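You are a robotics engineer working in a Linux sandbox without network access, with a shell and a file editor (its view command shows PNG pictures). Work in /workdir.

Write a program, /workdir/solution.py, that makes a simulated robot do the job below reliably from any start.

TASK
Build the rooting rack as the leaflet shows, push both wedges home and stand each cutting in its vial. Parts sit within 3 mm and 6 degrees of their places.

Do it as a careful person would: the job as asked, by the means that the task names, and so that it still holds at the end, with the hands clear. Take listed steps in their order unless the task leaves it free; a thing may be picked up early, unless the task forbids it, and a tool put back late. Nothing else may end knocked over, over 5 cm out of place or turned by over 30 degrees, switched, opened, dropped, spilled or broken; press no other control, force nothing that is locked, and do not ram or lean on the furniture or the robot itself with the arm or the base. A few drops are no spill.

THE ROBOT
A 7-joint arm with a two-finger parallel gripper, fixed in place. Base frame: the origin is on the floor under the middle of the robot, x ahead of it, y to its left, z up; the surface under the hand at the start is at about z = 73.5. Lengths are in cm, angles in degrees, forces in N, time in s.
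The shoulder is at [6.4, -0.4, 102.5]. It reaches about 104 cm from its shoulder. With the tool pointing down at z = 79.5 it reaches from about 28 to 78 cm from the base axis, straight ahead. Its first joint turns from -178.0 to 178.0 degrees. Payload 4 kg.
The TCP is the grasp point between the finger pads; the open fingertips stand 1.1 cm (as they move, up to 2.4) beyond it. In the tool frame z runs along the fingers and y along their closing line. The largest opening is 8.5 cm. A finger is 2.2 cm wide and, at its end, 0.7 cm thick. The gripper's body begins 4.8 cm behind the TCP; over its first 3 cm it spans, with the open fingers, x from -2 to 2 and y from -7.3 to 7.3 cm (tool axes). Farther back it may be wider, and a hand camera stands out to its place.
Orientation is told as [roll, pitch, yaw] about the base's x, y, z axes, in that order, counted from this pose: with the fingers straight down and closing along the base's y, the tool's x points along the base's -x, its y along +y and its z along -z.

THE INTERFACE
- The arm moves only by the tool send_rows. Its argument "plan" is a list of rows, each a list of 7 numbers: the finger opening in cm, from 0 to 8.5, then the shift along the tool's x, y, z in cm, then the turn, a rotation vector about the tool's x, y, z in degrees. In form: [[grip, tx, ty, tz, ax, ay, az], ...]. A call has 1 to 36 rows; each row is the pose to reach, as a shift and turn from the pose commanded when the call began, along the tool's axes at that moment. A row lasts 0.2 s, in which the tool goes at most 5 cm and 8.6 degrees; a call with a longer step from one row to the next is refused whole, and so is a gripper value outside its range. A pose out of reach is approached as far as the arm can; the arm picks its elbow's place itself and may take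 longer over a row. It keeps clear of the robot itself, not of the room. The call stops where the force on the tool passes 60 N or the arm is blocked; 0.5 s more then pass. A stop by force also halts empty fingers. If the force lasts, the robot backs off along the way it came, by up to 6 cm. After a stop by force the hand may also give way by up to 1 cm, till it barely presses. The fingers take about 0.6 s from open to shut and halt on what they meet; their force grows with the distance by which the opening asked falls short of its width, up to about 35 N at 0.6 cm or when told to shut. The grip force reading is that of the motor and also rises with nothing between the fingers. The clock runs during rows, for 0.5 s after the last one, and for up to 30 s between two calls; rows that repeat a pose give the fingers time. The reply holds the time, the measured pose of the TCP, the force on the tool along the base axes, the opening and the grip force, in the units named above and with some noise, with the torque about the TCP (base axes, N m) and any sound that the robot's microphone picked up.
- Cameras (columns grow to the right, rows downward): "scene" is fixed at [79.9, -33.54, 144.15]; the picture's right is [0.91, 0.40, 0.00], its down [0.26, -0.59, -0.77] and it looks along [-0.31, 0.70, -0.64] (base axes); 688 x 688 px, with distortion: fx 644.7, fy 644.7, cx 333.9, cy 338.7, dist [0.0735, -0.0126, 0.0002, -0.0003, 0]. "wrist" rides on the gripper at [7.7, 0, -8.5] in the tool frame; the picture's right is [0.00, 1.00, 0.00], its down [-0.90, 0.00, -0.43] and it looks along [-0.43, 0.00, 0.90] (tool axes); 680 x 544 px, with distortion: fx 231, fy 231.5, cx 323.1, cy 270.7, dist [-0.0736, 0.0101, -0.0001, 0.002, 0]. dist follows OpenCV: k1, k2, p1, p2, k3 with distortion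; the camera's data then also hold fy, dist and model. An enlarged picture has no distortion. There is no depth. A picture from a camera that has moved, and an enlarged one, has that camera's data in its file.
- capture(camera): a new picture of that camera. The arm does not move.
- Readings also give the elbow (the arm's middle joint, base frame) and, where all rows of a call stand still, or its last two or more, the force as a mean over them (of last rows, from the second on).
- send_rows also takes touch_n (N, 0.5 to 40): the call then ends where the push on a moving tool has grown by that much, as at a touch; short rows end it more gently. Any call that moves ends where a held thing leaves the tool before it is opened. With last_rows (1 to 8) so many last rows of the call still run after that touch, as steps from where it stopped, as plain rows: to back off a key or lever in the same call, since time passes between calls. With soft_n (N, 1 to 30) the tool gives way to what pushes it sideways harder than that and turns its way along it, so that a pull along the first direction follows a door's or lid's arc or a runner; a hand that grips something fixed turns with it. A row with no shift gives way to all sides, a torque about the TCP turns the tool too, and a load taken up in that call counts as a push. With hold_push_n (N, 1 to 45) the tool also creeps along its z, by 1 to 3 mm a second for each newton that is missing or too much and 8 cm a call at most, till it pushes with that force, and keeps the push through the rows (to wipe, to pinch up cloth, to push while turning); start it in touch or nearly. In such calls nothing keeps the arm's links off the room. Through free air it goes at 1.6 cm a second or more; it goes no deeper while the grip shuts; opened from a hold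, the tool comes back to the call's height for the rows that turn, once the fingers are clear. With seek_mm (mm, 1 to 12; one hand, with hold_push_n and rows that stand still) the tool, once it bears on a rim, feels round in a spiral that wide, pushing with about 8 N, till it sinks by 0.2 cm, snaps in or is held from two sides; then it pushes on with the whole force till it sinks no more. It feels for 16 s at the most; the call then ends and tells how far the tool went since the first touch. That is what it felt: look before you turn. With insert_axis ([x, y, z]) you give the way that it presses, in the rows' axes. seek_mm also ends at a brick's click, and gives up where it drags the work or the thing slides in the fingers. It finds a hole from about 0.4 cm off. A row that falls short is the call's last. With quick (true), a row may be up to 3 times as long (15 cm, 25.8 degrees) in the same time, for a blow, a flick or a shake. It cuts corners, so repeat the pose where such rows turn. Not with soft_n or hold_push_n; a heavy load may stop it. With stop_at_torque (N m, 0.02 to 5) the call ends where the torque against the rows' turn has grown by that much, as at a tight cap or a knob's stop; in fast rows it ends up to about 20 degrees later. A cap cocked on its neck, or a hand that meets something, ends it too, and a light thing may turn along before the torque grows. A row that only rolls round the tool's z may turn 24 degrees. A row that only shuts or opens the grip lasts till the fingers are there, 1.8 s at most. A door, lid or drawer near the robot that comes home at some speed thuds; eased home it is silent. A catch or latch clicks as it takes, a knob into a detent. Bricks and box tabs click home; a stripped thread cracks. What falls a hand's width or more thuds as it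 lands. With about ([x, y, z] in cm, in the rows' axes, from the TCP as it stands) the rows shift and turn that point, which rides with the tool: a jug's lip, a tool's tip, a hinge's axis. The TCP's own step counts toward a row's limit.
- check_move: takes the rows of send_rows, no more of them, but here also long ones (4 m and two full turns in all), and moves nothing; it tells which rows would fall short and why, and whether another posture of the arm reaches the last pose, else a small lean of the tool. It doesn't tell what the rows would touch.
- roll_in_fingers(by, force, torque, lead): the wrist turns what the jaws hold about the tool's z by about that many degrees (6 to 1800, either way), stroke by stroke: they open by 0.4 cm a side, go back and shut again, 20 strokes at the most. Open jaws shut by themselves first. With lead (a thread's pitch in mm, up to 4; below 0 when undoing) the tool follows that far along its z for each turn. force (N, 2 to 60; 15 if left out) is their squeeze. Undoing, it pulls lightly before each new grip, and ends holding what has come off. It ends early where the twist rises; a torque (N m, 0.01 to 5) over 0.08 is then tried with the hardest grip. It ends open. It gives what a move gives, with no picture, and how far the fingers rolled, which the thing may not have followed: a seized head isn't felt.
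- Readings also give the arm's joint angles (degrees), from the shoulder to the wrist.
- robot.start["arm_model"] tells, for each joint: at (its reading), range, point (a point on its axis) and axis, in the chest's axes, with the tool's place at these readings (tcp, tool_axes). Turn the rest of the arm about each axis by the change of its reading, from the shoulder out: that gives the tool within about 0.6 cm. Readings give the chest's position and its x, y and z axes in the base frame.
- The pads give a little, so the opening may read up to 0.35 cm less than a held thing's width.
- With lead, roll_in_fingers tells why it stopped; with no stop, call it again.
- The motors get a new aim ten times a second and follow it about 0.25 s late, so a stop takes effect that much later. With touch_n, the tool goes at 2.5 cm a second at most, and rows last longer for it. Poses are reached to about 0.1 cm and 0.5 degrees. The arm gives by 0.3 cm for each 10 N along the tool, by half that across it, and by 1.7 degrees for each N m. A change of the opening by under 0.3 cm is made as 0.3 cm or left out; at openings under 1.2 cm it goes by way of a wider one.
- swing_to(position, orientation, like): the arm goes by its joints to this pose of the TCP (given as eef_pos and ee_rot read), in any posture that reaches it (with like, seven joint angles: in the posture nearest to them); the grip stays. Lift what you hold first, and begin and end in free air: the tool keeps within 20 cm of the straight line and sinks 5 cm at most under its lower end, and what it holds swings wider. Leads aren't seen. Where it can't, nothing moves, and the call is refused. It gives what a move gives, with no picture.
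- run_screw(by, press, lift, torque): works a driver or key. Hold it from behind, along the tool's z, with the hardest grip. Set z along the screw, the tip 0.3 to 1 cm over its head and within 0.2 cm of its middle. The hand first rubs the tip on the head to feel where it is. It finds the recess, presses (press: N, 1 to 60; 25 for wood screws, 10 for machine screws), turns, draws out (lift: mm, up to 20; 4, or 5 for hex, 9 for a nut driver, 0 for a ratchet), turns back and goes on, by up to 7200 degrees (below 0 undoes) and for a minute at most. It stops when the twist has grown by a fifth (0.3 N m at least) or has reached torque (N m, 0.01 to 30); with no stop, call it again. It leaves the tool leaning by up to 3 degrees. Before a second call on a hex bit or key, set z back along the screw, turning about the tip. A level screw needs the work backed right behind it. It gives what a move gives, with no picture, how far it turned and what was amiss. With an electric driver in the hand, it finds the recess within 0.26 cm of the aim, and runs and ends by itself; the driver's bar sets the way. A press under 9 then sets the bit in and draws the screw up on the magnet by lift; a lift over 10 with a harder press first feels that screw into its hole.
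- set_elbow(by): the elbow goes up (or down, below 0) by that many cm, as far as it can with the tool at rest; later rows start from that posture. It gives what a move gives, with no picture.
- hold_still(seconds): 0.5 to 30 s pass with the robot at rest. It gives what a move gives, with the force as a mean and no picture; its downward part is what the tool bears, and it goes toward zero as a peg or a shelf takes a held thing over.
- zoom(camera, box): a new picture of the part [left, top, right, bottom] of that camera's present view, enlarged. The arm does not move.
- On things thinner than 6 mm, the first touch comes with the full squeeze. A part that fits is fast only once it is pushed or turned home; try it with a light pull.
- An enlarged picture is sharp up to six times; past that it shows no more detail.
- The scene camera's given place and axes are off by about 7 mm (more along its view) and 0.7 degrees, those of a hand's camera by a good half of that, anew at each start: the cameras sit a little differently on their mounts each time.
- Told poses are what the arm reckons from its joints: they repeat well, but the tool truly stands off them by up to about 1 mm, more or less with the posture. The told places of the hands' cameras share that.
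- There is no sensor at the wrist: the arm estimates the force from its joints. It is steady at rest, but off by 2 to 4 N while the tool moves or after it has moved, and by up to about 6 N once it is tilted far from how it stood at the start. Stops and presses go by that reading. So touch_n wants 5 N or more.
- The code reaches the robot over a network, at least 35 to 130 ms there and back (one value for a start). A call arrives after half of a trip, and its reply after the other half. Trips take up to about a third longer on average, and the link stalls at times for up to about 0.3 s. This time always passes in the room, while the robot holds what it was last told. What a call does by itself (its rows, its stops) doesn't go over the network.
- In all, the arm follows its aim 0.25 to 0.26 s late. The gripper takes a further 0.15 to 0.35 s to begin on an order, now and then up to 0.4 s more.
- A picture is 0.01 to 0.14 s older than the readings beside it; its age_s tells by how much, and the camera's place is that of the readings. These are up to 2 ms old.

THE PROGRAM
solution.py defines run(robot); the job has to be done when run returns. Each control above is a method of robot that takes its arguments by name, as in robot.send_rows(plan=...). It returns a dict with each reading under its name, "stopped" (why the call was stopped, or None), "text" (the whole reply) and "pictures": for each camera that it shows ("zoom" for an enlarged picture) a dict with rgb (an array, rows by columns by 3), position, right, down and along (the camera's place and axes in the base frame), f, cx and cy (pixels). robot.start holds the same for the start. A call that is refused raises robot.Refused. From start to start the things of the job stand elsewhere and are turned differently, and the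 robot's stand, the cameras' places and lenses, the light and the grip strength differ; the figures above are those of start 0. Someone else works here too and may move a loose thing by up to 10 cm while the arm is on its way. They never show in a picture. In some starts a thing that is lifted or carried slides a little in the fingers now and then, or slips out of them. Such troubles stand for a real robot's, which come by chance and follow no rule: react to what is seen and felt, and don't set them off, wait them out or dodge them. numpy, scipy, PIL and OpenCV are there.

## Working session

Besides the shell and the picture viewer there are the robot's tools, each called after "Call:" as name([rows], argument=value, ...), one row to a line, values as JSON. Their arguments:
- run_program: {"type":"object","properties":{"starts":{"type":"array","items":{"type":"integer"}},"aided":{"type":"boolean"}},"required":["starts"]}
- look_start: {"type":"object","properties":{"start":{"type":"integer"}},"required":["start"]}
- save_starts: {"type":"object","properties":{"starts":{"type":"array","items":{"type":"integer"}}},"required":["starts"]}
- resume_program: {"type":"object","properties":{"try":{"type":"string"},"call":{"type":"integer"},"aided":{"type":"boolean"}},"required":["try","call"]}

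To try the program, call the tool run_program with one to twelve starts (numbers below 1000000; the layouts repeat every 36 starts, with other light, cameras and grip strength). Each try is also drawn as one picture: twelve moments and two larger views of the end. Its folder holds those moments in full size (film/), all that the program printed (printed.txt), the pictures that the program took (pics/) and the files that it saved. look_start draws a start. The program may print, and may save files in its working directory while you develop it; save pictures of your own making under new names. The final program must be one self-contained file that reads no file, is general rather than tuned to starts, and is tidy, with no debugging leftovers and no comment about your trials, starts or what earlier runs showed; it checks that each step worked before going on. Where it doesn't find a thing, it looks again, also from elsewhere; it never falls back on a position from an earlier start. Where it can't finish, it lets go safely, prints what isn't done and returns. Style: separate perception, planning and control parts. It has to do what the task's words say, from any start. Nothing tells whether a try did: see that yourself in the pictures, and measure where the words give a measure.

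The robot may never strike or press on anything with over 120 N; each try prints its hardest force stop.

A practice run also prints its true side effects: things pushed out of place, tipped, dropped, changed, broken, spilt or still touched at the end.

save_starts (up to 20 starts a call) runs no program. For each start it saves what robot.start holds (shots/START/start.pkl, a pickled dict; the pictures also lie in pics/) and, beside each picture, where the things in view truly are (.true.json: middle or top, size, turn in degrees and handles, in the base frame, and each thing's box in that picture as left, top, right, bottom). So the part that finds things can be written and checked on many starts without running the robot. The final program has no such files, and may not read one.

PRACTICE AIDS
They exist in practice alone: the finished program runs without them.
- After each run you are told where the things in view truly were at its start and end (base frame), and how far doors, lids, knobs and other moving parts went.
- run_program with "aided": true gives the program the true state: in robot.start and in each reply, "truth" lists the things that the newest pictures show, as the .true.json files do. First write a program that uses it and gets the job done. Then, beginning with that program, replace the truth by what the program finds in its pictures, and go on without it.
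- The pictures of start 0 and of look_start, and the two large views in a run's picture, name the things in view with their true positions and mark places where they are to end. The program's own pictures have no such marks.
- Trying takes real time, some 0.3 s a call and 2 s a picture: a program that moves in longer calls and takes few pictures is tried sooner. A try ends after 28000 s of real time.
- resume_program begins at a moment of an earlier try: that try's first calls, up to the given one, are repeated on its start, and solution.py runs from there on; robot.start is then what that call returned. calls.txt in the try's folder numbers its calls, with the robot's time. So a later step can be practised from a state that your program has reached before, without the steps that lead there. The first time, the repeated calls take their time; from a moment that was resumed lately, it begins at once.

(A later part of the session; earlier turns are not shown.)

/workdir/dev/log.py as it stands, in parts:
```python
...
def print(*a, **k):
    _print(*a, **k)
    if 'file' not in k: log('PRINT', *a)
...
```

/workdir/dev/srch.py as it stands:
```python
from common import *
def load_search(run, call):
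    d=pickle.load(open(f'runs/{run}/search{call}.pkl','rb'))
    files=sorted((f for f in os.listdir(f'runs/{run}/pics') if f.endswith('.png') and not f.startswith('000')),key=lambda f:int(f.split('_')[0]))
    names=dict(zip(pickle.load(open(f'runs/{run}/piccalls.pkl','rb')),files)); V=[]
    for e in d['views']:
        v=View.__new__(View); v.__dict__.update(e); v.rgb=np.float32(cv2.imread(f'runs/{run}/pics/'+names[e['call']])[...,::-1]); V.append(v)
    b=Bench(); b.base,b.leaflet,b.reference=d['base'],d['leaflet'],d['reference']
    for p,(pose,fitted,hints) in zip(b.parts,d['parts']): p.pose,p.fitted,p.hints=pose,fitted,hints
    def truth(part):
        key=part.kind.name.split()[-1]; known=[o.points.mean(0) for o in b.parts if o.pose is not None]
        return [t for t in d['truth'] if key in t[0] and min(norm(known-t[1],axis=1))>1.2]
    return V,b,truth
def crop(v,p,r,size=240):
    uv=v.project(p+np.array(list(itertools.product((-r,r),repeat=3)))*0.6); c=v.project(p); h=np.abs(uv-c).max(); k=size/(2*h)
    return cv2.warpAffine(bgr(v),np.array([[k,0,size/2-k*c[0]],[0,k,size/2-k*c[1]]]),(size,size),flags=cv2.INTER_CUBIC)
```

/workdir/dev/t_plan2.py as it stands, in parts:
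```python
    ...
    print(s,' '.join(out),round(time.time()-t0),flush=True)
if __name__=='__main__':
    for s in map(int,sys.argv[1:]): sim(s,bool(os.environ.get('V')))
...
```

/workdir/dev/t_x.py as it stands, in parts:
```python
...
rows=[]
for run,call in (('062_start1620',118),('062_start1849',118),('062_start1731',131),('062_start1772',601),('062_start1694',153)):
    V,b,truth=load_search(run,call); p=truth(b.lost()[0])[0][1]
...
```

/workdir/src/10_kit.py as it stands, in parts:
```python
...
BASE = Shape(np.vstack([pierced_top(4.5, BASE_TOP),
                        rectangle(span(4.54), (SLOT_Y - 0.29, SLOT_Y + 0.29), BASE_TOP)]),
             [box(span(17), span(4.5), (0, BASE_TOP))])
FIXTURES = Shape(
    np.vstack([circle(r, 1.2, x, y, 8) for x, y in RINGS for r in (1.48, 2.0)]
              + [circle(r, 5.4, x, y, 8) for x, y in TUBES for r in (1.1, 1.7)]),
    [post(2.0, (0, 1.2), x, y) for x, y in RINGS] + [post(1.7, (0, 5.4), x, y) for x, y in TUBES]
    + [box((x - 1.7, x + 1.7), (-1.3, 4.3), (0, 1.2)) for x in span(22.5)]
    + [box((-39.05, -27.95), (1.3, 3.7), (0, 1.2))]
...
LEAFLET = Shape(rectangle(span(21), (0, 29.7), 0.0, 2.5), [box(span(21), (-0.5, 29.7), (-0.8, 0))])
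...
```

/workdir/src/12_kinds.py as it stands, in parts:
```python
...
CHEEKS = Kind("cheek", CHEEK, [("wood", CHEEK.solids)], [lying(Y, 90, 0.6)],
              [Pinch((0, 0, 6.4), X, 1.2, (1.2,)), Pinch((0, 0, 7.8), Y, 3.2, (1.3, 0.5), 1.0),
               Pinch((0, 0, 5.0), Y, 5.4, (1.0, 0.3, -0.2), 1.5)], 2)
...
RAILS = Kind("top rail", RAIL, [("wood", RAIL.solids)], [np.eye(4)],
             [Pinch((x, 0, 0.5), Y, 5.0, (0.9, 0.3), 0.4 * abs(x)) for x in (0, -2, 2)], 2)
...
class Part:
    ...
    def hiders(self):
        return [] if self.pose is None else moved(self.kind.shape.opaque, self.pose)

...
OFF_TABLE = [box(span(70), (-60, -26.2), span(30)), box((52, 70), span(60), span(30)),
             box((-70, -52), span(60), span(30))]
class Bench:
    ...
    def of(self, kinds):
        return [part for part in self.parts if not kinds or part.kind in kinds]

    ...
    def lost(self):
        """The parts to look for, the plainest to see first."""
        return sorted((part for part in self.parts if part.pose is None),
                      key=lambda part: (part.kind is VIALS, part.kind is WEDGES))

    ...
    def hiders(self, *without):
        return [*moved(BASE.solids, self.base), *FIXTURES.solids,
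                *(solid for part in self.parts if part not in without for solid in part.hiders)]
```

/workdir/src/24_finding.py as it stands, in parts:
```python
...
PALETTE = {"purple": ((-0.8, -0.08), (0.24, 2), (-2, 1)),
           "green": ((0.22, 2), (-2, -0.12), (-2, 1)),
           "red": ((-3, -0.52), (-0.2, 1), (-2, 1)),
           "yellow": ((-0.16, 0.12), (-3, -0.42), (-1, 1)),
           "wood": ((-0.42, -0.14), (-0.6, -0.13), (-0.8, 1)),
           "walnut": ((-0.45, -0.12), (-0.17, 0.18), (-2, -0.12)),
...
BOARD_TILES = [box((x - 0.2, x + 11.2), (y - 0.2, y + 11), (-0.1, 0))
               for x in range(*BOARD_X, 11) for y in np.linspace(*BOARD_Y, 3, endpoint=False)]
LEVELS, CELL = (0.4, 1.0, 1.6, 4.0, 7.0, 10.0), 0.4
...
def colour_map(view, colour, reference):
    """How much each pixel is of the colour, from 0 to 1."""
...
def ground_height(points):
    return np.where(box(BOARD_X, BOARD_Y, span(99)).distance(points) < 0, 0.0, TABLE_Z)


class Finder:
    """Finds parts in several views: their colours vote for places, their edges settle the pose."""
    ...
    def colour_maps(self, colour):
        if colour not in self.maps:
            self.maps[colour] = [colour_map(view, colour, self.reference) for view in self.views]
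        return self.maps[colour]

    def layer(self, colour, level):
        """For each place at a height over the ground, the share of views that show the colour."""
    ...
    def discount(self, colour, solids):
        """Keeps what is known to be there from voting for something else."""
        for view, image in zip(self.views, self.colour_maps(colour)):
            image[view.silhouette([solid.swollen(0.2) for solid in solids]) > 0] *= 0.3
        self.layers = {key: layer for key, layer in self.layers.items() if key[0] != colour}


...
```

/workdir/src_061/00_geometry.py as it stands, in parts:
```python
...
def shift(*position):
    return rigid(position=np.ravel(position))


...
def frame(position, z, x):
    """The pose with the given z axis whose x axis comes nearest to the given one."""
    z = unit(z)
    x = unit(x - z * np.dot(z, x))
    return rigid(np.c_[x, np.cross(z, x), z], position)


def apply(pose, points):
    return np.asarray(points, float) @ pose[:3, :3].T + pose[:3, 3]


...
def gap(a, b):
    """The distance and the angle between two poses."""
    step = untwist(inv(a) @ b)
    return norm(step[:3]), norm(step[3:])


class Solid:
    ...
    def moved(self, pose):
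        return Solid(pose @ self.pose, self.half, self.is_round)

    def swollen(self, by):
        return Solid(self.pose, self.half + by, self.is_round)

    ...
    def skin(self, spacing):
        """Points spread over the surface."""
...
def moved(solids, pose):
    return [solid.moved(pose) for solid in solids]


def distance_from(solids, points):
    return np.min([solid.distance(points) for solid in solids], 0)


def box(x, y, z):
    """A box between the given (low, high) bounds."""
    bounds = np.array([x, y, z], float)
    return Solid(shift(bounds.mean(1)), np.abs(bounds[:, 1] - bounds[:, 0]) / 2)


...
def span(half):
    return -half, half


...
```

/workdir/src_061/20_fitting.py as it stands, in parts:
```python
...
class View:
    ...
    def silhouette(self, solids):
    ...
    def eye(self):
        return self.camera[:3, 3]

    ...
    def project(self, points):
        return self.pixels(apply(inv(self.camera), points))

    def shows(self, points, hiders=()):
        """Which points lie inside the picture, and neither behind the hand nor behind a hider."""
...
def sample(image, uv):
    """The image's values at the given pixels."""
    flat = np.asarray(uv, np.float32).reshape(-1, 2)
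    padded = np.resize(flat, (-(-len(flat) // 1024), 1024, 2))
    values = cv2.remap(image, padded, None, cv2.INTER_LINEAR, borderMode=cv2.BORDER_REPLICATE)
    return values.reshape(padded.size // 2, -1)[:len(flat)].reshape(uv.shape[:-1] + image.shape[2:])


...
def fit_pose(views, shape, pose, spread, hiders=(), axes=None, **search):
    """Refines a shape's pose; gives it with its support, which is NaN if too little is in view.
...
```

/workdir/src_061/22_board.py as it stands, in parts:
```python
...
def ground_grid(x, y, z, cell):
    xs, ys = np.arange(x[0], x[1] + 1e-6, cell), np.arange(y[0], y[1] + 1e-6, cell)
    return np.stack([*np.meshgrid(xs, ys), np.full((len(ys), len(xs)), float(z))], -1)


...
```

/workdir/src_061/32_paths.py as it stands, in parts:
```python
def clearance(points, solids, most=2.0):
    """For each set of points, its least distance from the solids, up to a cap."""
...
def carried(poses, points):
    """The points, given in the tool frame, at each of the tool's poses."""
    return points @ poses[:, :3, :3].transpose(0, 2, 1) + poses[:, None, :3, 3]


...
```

View /workdir/view/a.png

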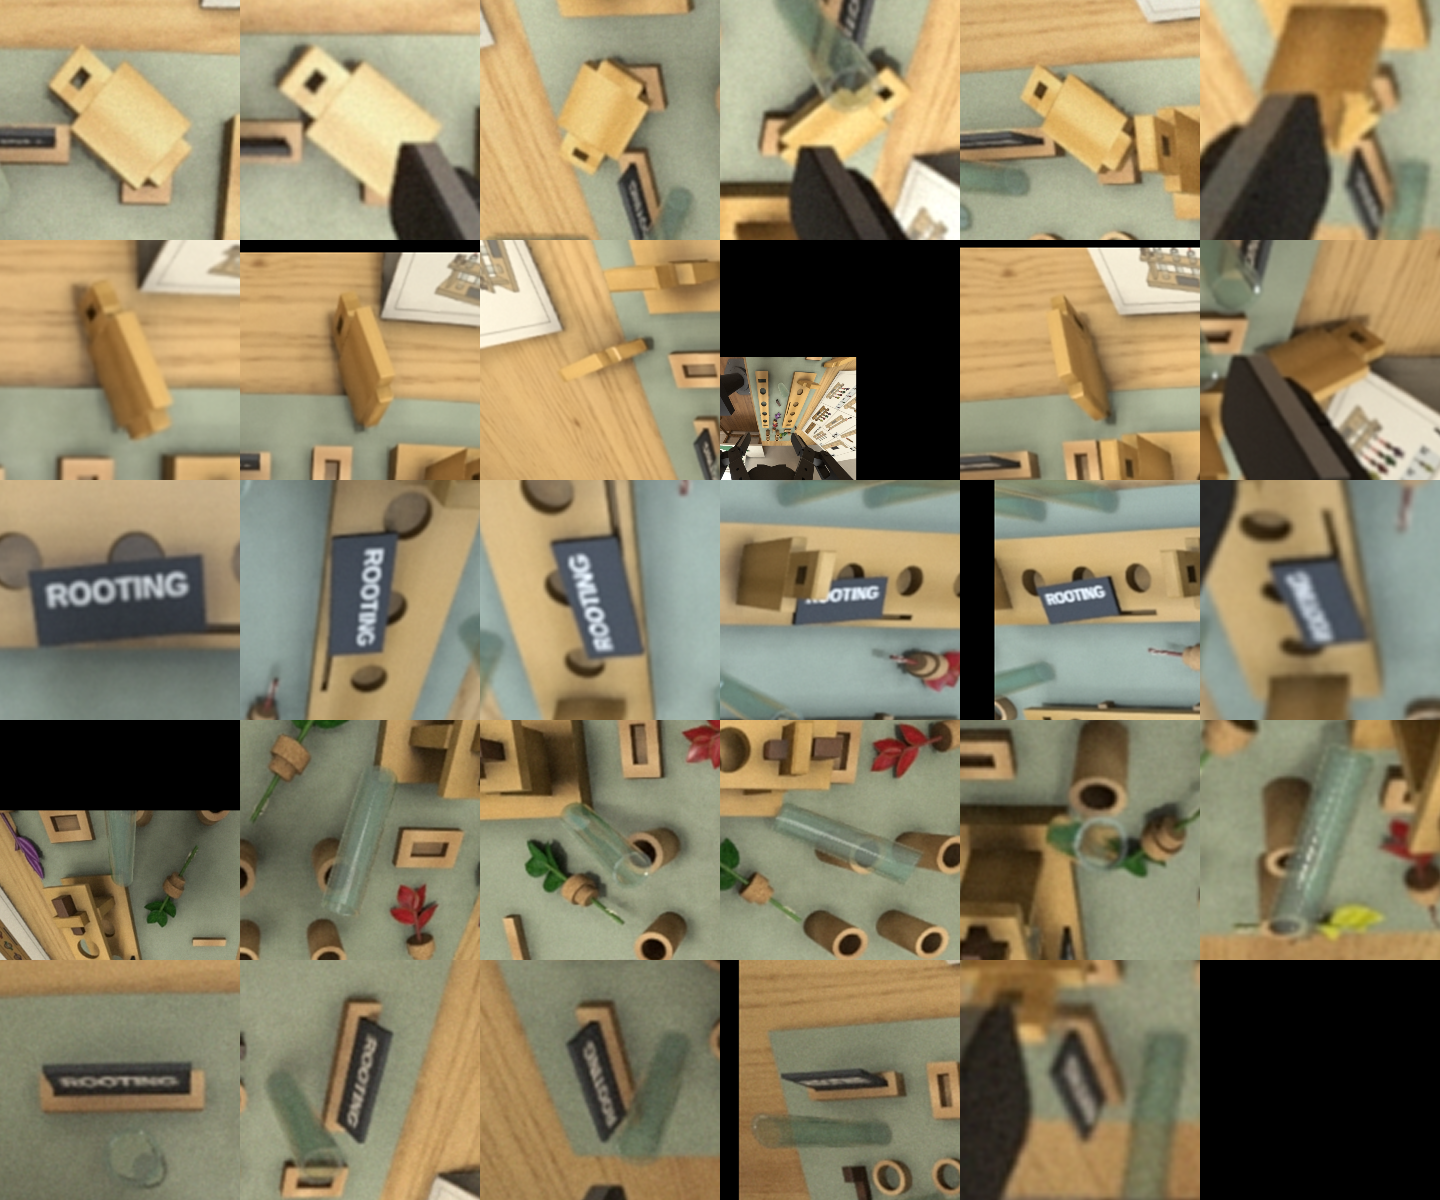

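```bash
cd /workdir; cat > dev/t_any.py <<'E'
from srch import *
HEIGHTS=np.arange(-0.2,10,0.5)
def twists(steps):
    poses=np.tile(np.eye(4),(len(steps),1,1)); poses[:,:3,:3]=Rotation.from_rotvec(steps[:,3:],degrees=True).as_matrix(); poses[:,:3,3]=steps[:,:3]; return poses
def askew(self, kind, solids, hiders, dbg=None):
    t0=time.time()
    random, middle = np.random.default_rng(0), kind.shape.skin.mean(0)
    cells = np.array([self.ground + z * Z for z in HEIGHTS])
    taken = (clearance(cells.reshape(-1, 1, 3), solids, 0.1).reshape(cells.shape[:3]) < -0.1) | (HEIGHTS < 0)[:, None, None]
    probes = []
    for colour, bodies in kind.colours:
        cloud = middle + random.uniform(-1, 1, (20000, 3)) * (np.abs(kind.shape.skin - middle).max(0) + 1.2)
        depth = distance_from(bodies, cloud)
        probes.append((np.array([self.layer(colour, z) for z in HEIGHTS]) * ~taken, cloud[depth < 0][:70] - middle, cloud[(depth > 0.4) & (depth < 1.2)][:90] - middle))
    def read(volume, poses, points):
        at = carried(poses, points)
        index = [(at[..., 2] - ground_height(at) - HEIGHTS[0]) / 0.5, *np.moveaxis((at - self.ground[0, 0])[..., AX] / CELL, -1, 0)]
        return ndimage.map_coordinates(volume, index, order=0, mode='nearest').mean(1)
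    def votes(poses):
        shares = [read(v - taken, poses, i) - 0.7 * read(v, poses, a) for v, i, a in probes]
        return np.min(shares, 0)
    t1=time.time()
    v = probes[0][0]; odds = (v - 0.8 * ndimage.uniform_filter(v, (1, 25, 25))).clip(0).ravel() ** 3
    N=400
    poses = np.tile(np.eye(4), (N, 1, 1)); poses[:, :3, :3] = Rotation.random(N, random).as_matrix()
    poses[:, :3, 3] = cells.reshape(-1, 3)[random.choice(len(odds), N, p=odds / odds.sum())]
    for scale in np.geomspace(1.5, 0.25, 12):
        steps = random.normal(size=(N, 10, 6)) * scale * (1, 1, 1, 20, 20, 20); steps[:, 0] = 0
        tries = poses[:, None] @ twists(steps.reshape(-1, 6)).reshape(N, 10, 4, 4)
        merit = votes(tries.reshape(-1, 4, 4)).reshape(N, 10)
        poses, merit = tries[np.arange(N), merit.argmax(1)], merit.max(1)
    t2=time.time(); out=[]; tried=[]
    for k in np.argsort(-merit):
        if len(tried) >= 30: break
        if any(gap(poses[k], p)[0] < 1.5 and gap(poses[k], p)[1] < 20 for p in tried): continue
        tried.append(poses[k]); pose = poses[k] @ shift(-middle)
        for reach, tilt in ((0.5, 10), (0.2, 3)):
            pose, s = fit_pose(self.views, kind.shape, pose, (reach, reach, reach, tilt, tilt, tilt * bool(kind.turns)), hiders, pose @ shift(middle), guesses=60)
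        out.append((s, merit[k], votes((pose @ shift(middle))[None])[0], pose, k))
    print('  times', round(t1-t0,1), round(t2-t1,1), round(time.time()-t2,1))
    return out
g=ground_grid((0,2),(0,1),0,0.5); AX=[0,1] if g[1,0,0]>0 else [1,0]
def setup(V,b):
    finder = Finder(V, b.reference, b.hiders())
    finder.discount("glass", moved(LEAFLET.solids, b.leaflet))
    for part in b.parts: finder.discount(part.kind.colours[0][0], part.solids)
    behind = box(span(22), (-1, 40), (-2, 30)).moved(frame(b.leaflet[:3, 3], Z, b.leaflet[:3, 0]))
    return finder,[behind, *OFF_TABLE, *b.hiders(), *(s for o in b.parts for s in o.solids)]
if __name__=='__main__':
  for run,call in (('062_start1620',118),('062_start1620',61),('062_start1849',118),('062_start1731',131),('062_start1772',601),('062_start1772',545),('062_start1694',153)):
    V,b,truth=load_search(run,call); part=b.lost()[0]; t=truth(part)[0]; print(run,call,t)
    f,solids=setup(V,b); out=askew(f,part.kind,solids,b.hiders())
    for rank,(s,m,m2,pose,k) in sorted(enumerate(out),key=lambda o:-np.nan_to_num(o[1][0])*max(o[1][2],0)**0.25)[:5]:
        c=apply(pose,part.kind.shape.skin.mean(0)); print('   ',rank,f's{s:.2f} m{m:.2f} {m2:.2f}',c,round(norm(c-t[1]),2),pose[:3,2])
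E
OMP_NUM_THREADS=1 dev/py dev/t_any.py
```

```text
062_start1620 118 ('side cheek', array([-24.68,   3.88,   1.97]), 109, 90)
  times 5.5 1.1 3.9
    14 s0.40 m0.62 0.53 [-16.54   8.92   1.85] 9.57 [ 1.   -0.03  0.06]
    19 s0.32 m0.60 0.55 [-51.4  -19.42   1.95] 35.46 [-0.05  0.98 -0.18]
    21 s0.30 m0.60 0.60 [-35.62  21.8   -0.02] 21.08 [-0.02 -1.   -0.01]
    15 s0.26 m0.61 0.60 [-47.63  -7.62  -0.21] 25.76 [ 0.54 -0.84 -0.  ]
    0 s0.26 m0.70 0.50 [-48.    -7.96   0.6 ] 26.19 [-0.71 -0.7   0.08]
062_start1620 61 ('side cheek', array([-24.68,   3.88,   1.97]), 107, 90)
  times 4.6 1.1 3.8
    10 s0.48 m0.63 0.45 [-17.     8.52   1.86] 8.97 [ 0.97 -0.12  0.19]
    26 s0.47 m0.58 0.39 [26.95  8.69  1.63] 51.85 [ 0.99  0.08 -0.13]
    28 s0.47 m0.58 0.37 [-15.62   9.38   2.81] 10.63 [ 0.3  -0.53  0.79]
    24 s0.46 m0.58 0.37 [31.34  8.58  1.86] 56.22 [-0.96  0.14 -0.24]
    7 s0.47 m0.64 0.33 [-17.23   8.52   1.87] 8.77 [ 0.95  0.16 -0.27]
062_start1849 118 ('side cheek', array([-20.86,  10.65,   2.37]), 16, 106)
  times 5.5 1.1 4.5
    6 s0.28 m0.64 0.60 [-23.28  12.68   0.25] 3.8 [ 0.73 -0.68  0.03]
    7 s0.27 m0.63 0.56 [47.71  3.13  0.06] 69.02 [ 0.03 -1.   -0.03]
    19 s0.27 m0.61 0.49 [-14.57  11.44   0.73] 6.55 [ 1.   -0.07  0.06]
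    8 s0.26 m0.63 0.43 [46.97 29.43  0.84] 70.4 [ 0.96  0.26 -0.05]
    29 s0.25 m0.60 0.46 [-28.05 -25.42   8.25] 37.25 [-0.38  0.03  0.93]
062_start1731 131 ('slate sign', array([-4.05, -2.  ,  2.28]), -175, 90)
  times 4.6 0.9 3.4
    4 s0.87 m0.48 0.20 [-4.17 -2.06  2.29] 0.13 [ 0.09 -1.   -0.02]
    7 s0.87 m0.46 0.20 [-4.17 -2.06  2.29] 0.13 [ 0.09 -1.   -0.01]
    12 s0.87 m0.44 0.19 [-4.17 -2.06  2.3 ] 0.14 [-0.09  1.    0.02]
    20 s0.85 m0.41 0.19 [-4.17 -2.06  2.3 ] 0.14 [ 0.09 -1.   -0.01]
    22 s0.87 m0.41 0.14 [-4.17 -2.06  2.3 ] 0.14 [ 0.09 -1.   -0.02]
062_start1772 601 ('rooting vial', array([20.43, -6.29,  5.97]), 45, 51)
  times 7.0 1.0 6.3
    29 s0.50 m0.40 0.43 [20.45 -6.32  5.93] 0.05 [ 0.71 -0.31  0.63]
    14 s0.49 m0.43 0.41 [20.45 -6.32  5.93] 0.05 [ 0.71 -0.31  0.63]
    4 s0.48 m0.46 0.44 [20.62 -6.36  6.11] 0.25 [-0.71  0.31 -0.63]
    7 s0.48 m0.46 0.43 [20.63 -6.36  6.1 ] 0.25 [-0.71  0.31 -0.63]
    10 s0.48 m0.44 0.43 [20.62 -6.36  6.1 ] 0.24 [-0.71  0.31 -0.63]
062_start1772 545 ('rooting vial', array([20.36, -6.21,  5.97]), 45, 51)
  times 5.7 1.0 3.5
    10 s0.49 m0.44 0.43 [20.47 -6.3   5.96] 0.14 [ 0.71 -0.31  0.63]
    19 s0.49 m0.42 0.43 [20.47 -6.29  5.95] 0.14 [ 0.71 -0.31  0.63]
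    28 s0.49 m0.41 0.41 [20.47 -6.3   5.96] 0.14 [ 0.72 -0.31  0.63]
    2 s0.47 m0.46 0.46 [20.61 -6.34  6.07] 0.3 [-0.72  0.31 -0.62]
    27 s0.47 m0.41 0.44 [20.59 -6.32  6.07] 0.28 [-0.72  0.33 -0.62]
062_start1694 153 ('slate sign', array([-33.4 ,   2.85,   2.44]), 0, 11)
  times 4.9 0.9 2.8
    1 s0.59 m0.55 0.49 [-32.84   2.77   4.37] 2.01 [-0.08  0.42 -0.9 ]
    21 s0.59 m0.44 0.44 [-31.68   2.86   4.06] 2.36 [-0.03  0.44 -0.9 ]
    0 s0.56 m0.57 0.50 [-34.09   2.78   4.36] 2.04 [-0.1  -0.42  0.9 ]
    18 s0.56 m0.45 0.49 [-33.66   2.68   4.69] 2.27 [ 0.08 -0.41  0.91]
    9 s0.58 m0.46 0.44 [-33.     2.79   4.34] 1.94 [ 0.21 -0.42  0.89]
```

```bash
cd /workdir; cat > dev/t_x.py <<'E'
from srch import *
for run in sorted(glob.glob('runs/062_*')):
    run=run.split('/')[1]; call=min(int(f.split('search')[1][:-4]) for f in glob.glob(f'runs/{run}/search*.pkl'))
    V,b,truth=load_search(run,call); H={'cheek':[], 'table':[], 'base':[],'rail':[]}
    for v in V:
        L=np.log((cv2.GaussianBlur(v.rgb,(0,0),0.7)+4)/(b.reference+4),dtype=np.float32); h=np.dstack([L[...,1]-L[...,0],L[...,2]-L[...,1],L.max(2)])
        g=np.vstack([ground_grid((-50,-25),(11,30),-0.9,0.5).reshape(-1,3),ground_grid((25,50),(11,30),-0.9,0.5).reshape(-1,3)])
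        H['table'].append(sample(h,v.project(g))[v.shows(g,b.hiders()+moved(LEAFLET.solids,b.leaflet))])
        for name,kind in (('cheek',CHEEKS),('rail',RAILS)):
          for p in b.of([kind]):
            if p.pose is not None:
                g=apply(p.pose,kind.shape.solids[0].swollen(-0.3).skin(0.3)); H[name].append(sample(h,v.project(g))[v.shows(g,b.hiders(p))])
    print(run)
    for k,x in H.items():
        if x: x=np.vstack(x); print('  ',k,*[np.percentile(x[:,i],[10,50,90]) for i in range(3)])
E
OMP_NUM_THREADS=1 dev/py dev/t_x.py
```

```text
062_start1620
   cheek [-0.33 -0.29 -0.24] [-0.52 -0.44 -0.29] [-0.53 -0.24 -0.  ]
   table [-0.21 -0.19 -0.15] [-0.23 -0.21 -0.17] [0.14 0.26 0.35]
   rail [-0.23 -0.16 -0.09] [-0.34 -0.22 -0.16] [-0.61  0.26  0.35]
062_start1657
   cheek [-0.34 -0.31 -0.22] [-0.52 -0.44 -0.3 ] [-0.44 -0.2  -0.02]
   table [-0.23 -0.21 -0.19] [-0.25 -0.23 -0.2 ] [0.14 0.25 0.34]
   rail [-0.25 -0.22 -0.13] [-0.38 -0.26 -0.17] [-0.7   0.27  0.42]
062_start1694
   cheek [-0.34 -0.29 -0.23] [-0.52 -0.43 -0.3 ] [-0.42 -0.17  0.03]
   table [-0.23 -0.21 -0.19] [-0.25 -0.23 -0.21] [0.2  0.26 0.32]
   rail [-0.25 -0.22 -0.18] [-0.38 -0.27 -0.19] [-0.68  0.29  0.44]
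062_start1731
   cheek [-0.36 -0.33 -0.26] [-0.55 -0.47 -0.32] [-0.32 -0.12  0.1 ]
   table [-0.23 -0.22 -0.2 ] [-0.24 -0.22 -0.19] [0.18 0.28 0.35]
   rail [-0.26 -0.23 -0.18] [-0.36 -0.26 -0.19] [-0.61  0.31  0.44]
062_start1772
   cheek [-0.35 -0.32 -0.24] [-0.54 -0.45 -0.32] [-0.44 -0.24  0.02]
   table [-0.23 -0.21 -0.2 ] [-0.24 -0.23 -0.21] [0.16 0.26 0.34]
   rail [-0.26 -0.22 -0.1 ] [-0.38 -0.26 -0.16] [-0.64  0.28  0.45]
062_start1811
   cheek [-0.33 -0.29 -0.23] [-0.5  -0.42 -0.28] [-0.51 -0.24  0.01]
   table [-0.22 -0.2  -0.18] [-0.23 -0.2  -0.19] [0.15 0.25 0.33]
   rail [-0.24 -0.2  -0.13] [-0.34 -0.24 -0.16] [-0.72  0.2   0.32]
062_start1849
   cheek [-0.34 -0.31 -0.24] [-0.52 -0.45 -0.34] [-0.47 -0.19  0.03]
   table [-0.23 -0.21 -0.2 ] [-0.25 -0.23 -0.21] [0.21 0.29 0.37]
   rail [-0.25 -0.22 -0.18] [-0.36 -0.27 -0.19] [-0.66  0.29  0.43]
062_start1886
   cheek [-0.34 -0.31 -0.22] [-0.53 -0.44 -0.28] [-0.38 -0.21  0.17]
   table [-0.23 -0.21 -0.2 ] [-0.24 -0.22 -0.2 ] [0.1  0.25 0.33]
   rail [-0.26 -0.21 -0.16] [-0.37 -0.26 -0.18] [-0.8   0.27  0.4 ]
```

```bash
cd /workdir; python3 - <<'E'
s=open('dev/t_any.py').read()
s=s.replace("""    behind = box(""","""    SOL.PALETTE['side']=((-0.42, -0.22), (-0.65, -0.33), (-0.8, 0.1))
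    finder.discount('wood', [*moved(BASE.solids, b.base), *FIXTURES.solids])
    for v, im in zip(V, finder.colour_maps('wood')):
        off = v.silhouette(BOARD_TILES) == 0
        im[off] *= np.maximum(0.3, colour_map(v, 'side', b.reference)[off])
    behind = box(""")
s=s.replace("('062_start1731',131),('062_start1772',601),('062_start1772',545),('062_start1694',153)","('062_start1849',61),('062_start1849',138),('062_start1620',138)")
open('dev/t_any.py','w').write(s)
E
OMP_NUM_THREADS=1 dev/py dev/t_any.py
```

```text
062_start1620 118 ('side cheek', array([-24.68,   3.88,   1.97]), 109, 90)
  times 5.8 1.2 4.6
    24 s0.43 m0.24 0.22 [ 33.21 -21.86   5.27] 63.44 [ 0.98 -0.06 -0.17]
    12 s0.41 m0.25 0.22 [-25.1    3.12   4.11] 2.32 [-0.74  0.63 -0.25]
    17 s0.41 m0.24 0.19 [-23.89   2.96   3.68] 2.11 [-0.74  0.66 -0.12]
    16 s0.38 m0.25 0.20 [-27.08   3.81   3.74] 2.99 [ 0.46 -0.54 -0.71]
    28 s0.38 m0.23 0.19 [ 36.09 -22.44   3.58] 66.24 [-0.74 -0.21 -0.64]
062_start1620 61 ('side cheek', array([-24.68,   3.88,   1.97]), 107, 90)
  times 4.8 1.1 4.4
    28 s0.38 m0.27 0.28 [-24.97   3.59   3.77] 1.85 [-0.69  0.67 -0.29]
    13 s0.38 m0.32 0.23 [-24.75   3.75   3.6 ] 1.64 [-0.73  0.64 -0.23]
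    29 s0.38 m0.27 0.24 [-23.98   3.09   3.79] 2.11 [ 0.65 -0.62  0.44]
    6 s0.36 m0.33 0.26 [-23.46   4.61   4.71] 3.09 [ 0.22  0.23 -0.95]
    18 s0.37 m0.30 0.22 [-25.24   4.27   3.66] 1.82 [-0.67  0.56 -0.48]
062_start1849 118 ('side cheek', array([-20.86,  10.65,   2.37]), 16, 106)
  times 5.6 1.1 5.4
    14 s0.67 m0.41 0.41 [-20.77  10.27   2.51] 0.42 [-0.28  0.92 -0.27]
    8 s0.67 m0.44 0.41 [-20.76  10.27   2.51] 0.42 [-0.28  0.92 -0.27]
    4 s0.54 m0.46 0.39 [-21.01  11.     2.28] 0.38 [ 0.29 -0.92  0.27]
    1 s0.53 m0.49 0.41 [-21.03  10.99   2.29] 0.38 [ 0.29 -0.92  0.27]
    11 s0.46 m0.43 0.39 [-20.75  10.37   2.59] 0.38 [-0.28  0.96 -0.11]
062_start1849 61 ('side cheek', array([-20.86,  10.65,   2.37]), 16, 106)
  times 4.7 1.1 4.9
    2 s0.66 m0.44 0.41 [-20.75  10.28   2.49] 0.41 [-0.28  0.92 -0.27]
    4 s0.66 m0.43 0.39 [-20.75  10.28   2.5 ] 0.41 [-0.28  0.92 -0.27]
    8 s0.54 m0.41 0.39 [-20.94  11.02   2.24] 0.4 [ 0.27 -0.92  0.28]
    6 s0.54 m0.42 0.39 [-20.94  11.02   2.24] 0.4 [ 0.27 -0.92  0.28]
    3 s0.45 m0.44 0.42 [-20.5    9.47   2.71] 1.28 [ 0.27 -0.92  0.27]
062_start1849 138 ('side cheek', array([-20.86,  10.65,   2.37]), 16, 106)
  times 4.7 1.1 4.2
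    10 s0.69 m0.39 0.41 [-20.74  10.29   2.48] 0.39 [-0.28  0.92 -0.27]
    9 s0.67 m0.40 0.39 [-20.74  10.28   2.49] 0.41 [-0.28  0.92 -0.27]
    1 s0.54 m0.45 0.38 [-20.96  11.03   2.25] 0.41 [ 0.28 -0.92  0.27]
    6 s0.54 m0.42 0.38 [-20.96  11.03   2.25] 0.41 [ 0.28 -0.92  0.27]
    0 s0.54 m0.45 0.37 [-20.98  11.03   2.25] 0.42 [ 0.28 -0.92  0.27]
062_start1620 138 ('side cheek', array([-24.68,   3.88,   1.97]), 109, 90)
  times 5.1 1.1 4.2
    18 s0.76 m0.32 0.28 [-24.37   3.68   1.95] 0.37 [-0.78  0.63  0.01]
    17 s0.74 m0.32 0.28 [-24.37   3.66   1.97] 0.38 [-0.78  0.63  0.01]
    3 s0.48 m0.37 0.30 [-24.91   4.21   1.57] 0.56 [ 0.77 -0.63  0.09]
    11 s0.35 m0.36 0.27 [-25.13   4.22   3.46] 1.59 [-0.74  0.64 -0.19]
    16 s0.34 m0.33 0.30 [-25.37   5.53   2.56] 1.88 [ 0.82 -0.53  0.2 ]
```

```bash
cd /workdir; cat > dev/t_any.py <<'E'
from srch import *
HEIGHTS=np.arange(0.25,10,0.5)
def twists(steps):
    poses=np.tile(np.eye(4),(len(steps),1,1)); poses[:,:3,:3]=Rotation.from_rotvec(steps[:,3:],degrees=True).as_matrix(); poses[:,:3,3]=steps[:,:3]; return poses
def askew(self, kind, solids, hiders, dbg=None):
    t0=time.time()
    random, middle = np.random.default_rng(0), kind.shape.skin.mean(0)
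    cells = np.array([self.ground + z * Z for z in HEIGHTS])
    taken = clearance(cells.reshape(-1, 1, 3), solids, 0.1).reshape(cells.shape[:3]) < 0
    floor = self.ground[..., 2] + 0.5 * taken.cumprod(0).sum(0)
    colour, bodies = kind.colours[0]
    volume = np.array([self.layer(colour, z) for z in HEIGHTS]) * ~taken
    cloud = random.uniform(-1, 1, (20000, 3)) * (np.abs(kind.shape.skin - middle).max(0) + 1.2)
    depth = distance_from(bodies, cloud + middle)
    inside, around = cloud[depth < 0][:70], cloud[(depth > 0.4) & (depth < 1.2)][:90]
    skin = random.permutation(kind.shape.skin)[:100] - middle
    def column(at):
        return tuple(np.moveaxis(np.clip(np.rint((at - self.ground[0, 0])[..., AX] / CELL).astype(int), 0, np.array(floor.shape) - 1), -1, 0))
    def read(at):
        col = column(at)
        return volume[np.clip((at[..., 2] - self.ground[col][..., 2]) // 0.5, 0, len(HEIGHTS) - 1).astype(int), *col].mean(1)
    def votes(poses):
        return read(carried(poses, inside)) - 0.7 * read(carried(poses, around))
    def rested(poses):
        at = carried(poses, skin); poses[:, 2, 3] += (floor[column(at)] - at[..., 2]).max(1); return poses
    t1=time.time()
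    odds = (volume - 0.8 * ndimage.uniform_filter(volume, (1, 25, 25))).clip(0).ravel() ** 3
    N=int(os.environ.get('N',400)); G=float(os.environ.get('G',0.03))
    poses = np.tile(np.eye(4), (N, 1, 1)); poses[:, :3, :3] = Rotation.random(N, random).as_matrix()
    poses[:, :3, 3] = cells.reshape(-1, 3)[random.choice(len(odds), N, p=odds / odds.sum())]
    for scale in np.geomspace(1.5, 0.25, 12):
        steps = random.normal(size=(N, 10, 6)) * scale * (1, 1, 1, 20, 20, 20); steps[:, 0] = 0
        tries = rested(poses.repeat(10, 0) @ twists(steps.reshape(-1, 6)))
        merit = (votes(tries) - G * tries[:, 2, 3]).reshape(N, 10)
        poses, merit = tries.reshape(N, 10, 4, 4)[np.arange(N), merit.argmax(1)], merit.max(1)
    t2=time.time(); out=[]; tried=[]
    for k in np.argsort(-merit):
        if len(tried) >= 40: break
        if any(gap(poses[k], p)[0] < 1.2 and gap(poses[k], p)[1] < 15 for p in tried): continue
        tried.append(poses[k]); pose = poses[k] @ shift(-middle)
        for reach, tilt in ((0.5, 10), (0.2, 3)):
            pose, s = fit_pose(self.views, kind.shape, pose, (reach, reach, reach, tilt, tilt, tilt * bool(kind.turns)), hiders, pose @ shift(middle), guesses=60)
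        out.append((s, merit[k], votes((pose @ shift(middle))[None])[0], pose, k))
    print('  times', round(t1-t0,1), round(t2-t1,1), round(time.time()-t2,1))
    return out
g=ground_grid((0,2),(0,1),0,0.5); AX=[0,1] if g[1,0,0]>0 else [1,0]
def setup(V,b):
    finder = Finder(V, b.reference, b.hiders())
    finder.discount("glass", moved(LEAFLET.solids, b.leaflet))
    for part in b.parts: finder.discount(part.kind.colours[0][0], part.solids)
    SOL.PALETTE['side']=((-0.42, -0.22), (-0.65, -0.33), (-0.8, 0.1))
    if os.environ.get('D','1')=='1': finder.discount('wood', [*moved(BASE.solids, b.base), *FIXTURES.solids])
    for v, im in zip(V, finder.colour_maps('wood')):
        off = v.silhouette(BOARD_TILES) == 0
        im[off] *= np.maximum(0.3, colour_map(v, 'side', b.reference)[off])
    behind = box(span(22), (-1, 40), (-2, 30)).moved(frame(b.leaflet[:3, 3], Z, b.leaflet[:3, 0]))
    return finder,[behind, *OFF_TABLE, *b.hiders(), *(s for o in b.parts for s in o.solids)]
if __name__=='__main__':
  print(AX)
  for run,call in (('062_start1620',118),('062_start1620',61),('062_start1620',138),('062_start1849',118),('062_start1849',61),('062_start1731',131),('062_start1772',545),('062_start1694',153)):
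    V,b,truth=load_search(run,call); part=b.lost()[0]; t=truth(part)[0]; print(run,call,t)
    f,solids=setup(V,b); out=askew(f,part.kind,solids,b.hiders()); shown=[]
    for rank,(s,m,m2,pose,k) in sorted(enumerate(out),key=lambda o:-np.nan_to_num(o[1][0])*max(o[1][2],0)**0.25):
        c=apply(pose,part.kind.shape.skin.mean(0))
        if len(shown)<3 and all(norm(c-q)>0.4 for q in shown): shown.append(c); print('   ',rank,f's{s:.2f} m{m:.2f} {m2:.2f}',c,round(norm(c-t[1]),2),pose[:3,2])
E
OMP_NUM_THREADS=1 dev/py dev/t_any.py > /tmp/a1.txt & D=0 OMP_NUM_THREADS=1 dev/py dev/t_any.py > /tmp/a0.txt; wait; cat /tmp/a1.txt; head -26 /tmp/a0.txt
```

```text
[1, 0]
062_start1620 118 ('side cheek', array([-24.68,   3.88,   1.97]), 109, 90)
  times 5.6 0.7 6.5
    11 s0.74 m0.19 0.25 [-24.35   3.67   1.98] 0.39 [-0.78  0.63  0.01]
    13 s0.58 m0.18 0.23 [-23.66   3.09   2.03] 1.29 [ 0.78 -0.63  0.01]
    20 s0.48 m0.17 0.14 [  8.23 -23.73   1.59] 42.97 [-0.98 -0.1  -0.17]
062_start1620 61 ('side cheek', array([-24.68,   3.88,   1.97]), 107, 90)
  times 4.5 0.6 5.7
    23 s0.52 m0.21 0.28 [-25.02   4.21   1.95] 0.47 [ 0.78 -0.62 -0.02]
    2 s0.37 m0.27 0.32 [-24.9    6.01   2.16] 2.15 [ 0.86 -0.47 -0.21]
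    8 s0.39 m0.25 0.24 [-25.44   3.8    1.89] 0.76 [ 0.68 -0.73 -0.02]
062_start1620 138 ('side cheek', array([-24.68,   3.88,   1.97]), 109, 90)
  times 4.3 0.5 4.8
    25 s0.76 m0.24 0.27 [-24.37   3.68   1.94] 0.37 [-0.78  0.63  0.01]
    21 s0.38 m0.25 0.32 [-25.9    3.47   1.67] 1.33 [ 0.59 -0.8   0.14]
    13 s0.39 m0.26 0.26 [-25.13   4.08   2.79] 0.96 [-0.58  0.8  -0.17]
062_start1849 118 ('side cheek', array([-20.86,  10.65,   2.37]), 16, 106)
  times 4.7 0.5 6.5
    18 s0.68 m0.32 0.39 [-20.77  10.26   2.52] 0.43 [-0.28  0.92 -0.27]
    4 s0.51 m0.38 0.37 [-21.    11.04   2.26] 0.42 [ 0.28 -0.92  0.27]
    2 s0.43 m0.39 0.41 [-21.03  11.06   1.79] 0.73 [ 0.25 -0.97 -0.03]
062_start1849 61 ('side cheek', array([-20.86,  10.65,   2.37]), 16, 106)
  times 4.0 0.5 5.6
    32 s0.67 m0.25 0.37 [-20.75  10.27   2.49] 0.42 [-0.28  0.92 -0.28]
    1 s0.54 m0.35 0.35 [-20.94  11.02   2.23] 0.4 [ 0.27 -0.92  0.28]
    0 s0.44 m0.36 0.41 [-20.5    9.46   2.71] 1.29 [ 0.27 -0.92  0.27]
062_start1731 131 ('slate sign', array([-4.05, -2.  ,  2.28]), -175, 90)
  times 4.0 0.4 4.3
    4 s0.87 m0.42 0.44 [-4.17 -2.06  2.29] 0.13 [ 0.09 -1.   -0.02]
    33 s0.69 m0.32 0.29 [-4.08 -2.85  2.31] 0.85 [-0.09  1.    0.01]
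    19 s0.67 m0.36 0.25 [-6.09 -2.22  2.14] 2.06 [ 0.09 -1.    0.  ]
062_start1772 545 ('rooting vial', array([20.36, -6.21,  5.97]), 45, 51)
  times 5.1 0.5 6.4
    11 s0.49 m0.27 0.45 [20.47 -6.3   5.96] 0.14 [ 0.71 -0.31  0.63]
    20 s0.39 m0.24 0.35 [17.2  -5.43  6.06] 3.26 [-0.06  0.18 -0.98]
    15 s0.38 m0.25 0.30 [17.13 -4.89  3.67] 4.17 [ 0.86 -0.32  0.4 ]
062_start1694 153 ('slate sign', array([-33.4 ,   2.85,   2.44]), 0, 11)
  times 4.5 0.6 3.6
    6 s0.65 m0.41 0.33 [-33.44   3.56   1.12] 1.5 [ 0.08 -0.44  0.89]
    0 s0.60 m0.46 0.45 [-33.19   3.16   2.79] 0.51 [-0.45 -0.41  0.8 ]
    24 s0.58 m0.35 0.48 [-33.42   2.8    4.3 ] 1.86 [-0.03 -0.42  0.9 ]
[1, 0]
062_start1620 118 ('side cheek', array([-24.68,   3.88,   1.97]), 109, 90)
  times 5.4 0.6 8.4
    1 s0.33 m0.48 0.45 [-0.29 -1.28  2.42] 24.94 [ 0.98 -0.19  0.03]
    11 s0.31 m0.44 0.40 [ 2.57 -1.71  3.56] 27.87 [-0.98  0.02 -0.17]
    19 s0.33 m0.43 0.32 [-6.95 -1.65  2.4 ] 18.58 [ 0.87  0.46 -0.15]
062_start1620 61 ('side cheek', array([-24.68,   3.88,   1.97]), 107, 90)
  times 4.3 0.5 6.7
    19 s0.34 m0.45 0.34 [-1.58  0.02  2.25] 23.42 [ 0.51 -0.84  0.2 ]
    35 s0.32 m0.42 0.40 [ 1.77 -1.77  2.69] 27.06 [-0.99  0.05 -0.13]
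    10 s0.31 m0.47 0.42 [-2.43 -1.55  3.44] 22.95 [ 0.94 -0.27 -0.22]
062_start1620 138 ('side cheek', array([-24.68,   3.88,   1.97]), 109, 90)
  times 4.2 0.5 6.0
    18 s0.33 m0.46 0.34 [-10.     0.86   3.13] 15.04 [ 0.03 -0.99 -0.13]
    9 s0.32 m0.48 0.38 [12.24  0.83  2.47] 37.05 [ 0.03 -1.   -0.07]
    33 s0.41 m0.44 0.13 [-10.38  -1.03   1.99] 15.12 [0.01 1.   0.03]
062_start1849 118 ('side cheek', array([-20.86,  10.65,   2.37]), 16, 106)
  times 4.8 0.5 8.0
    9 s0.28 m0.58 0.50 [12.17  0.72  2.76] 34.49 [-0.02 -0.99 -0.11]
    16 s0.33 m0.57 0.27 [-0.76  1.14  2.07] 22.24 [-0.05 -0.97  0.24]
    35 s0.30 m0.54 0.37 [ 2.69 -0.02  4.38] 25.94 [ 0.    1.   -0.02]
062_start1849 61 ('side cheek', array([-20.86,  10.65,   2.37]), 16, 106)
  times 4.0 0.5 6.2
    25 s0.40 m0.58 0.23 [-14.28   0.86   1.98] 11.81 [-0.   -1.   -0.03]
    28 s0.37 m0.58 0.26 [0.09 0.87 2.08] 23.13 [-0.   -1.    0.05]
    10 s0.38 m0.60 0.18 [-14.28  -1.01   1.9 ] 13.4 [0.01 1.   0.05]
```

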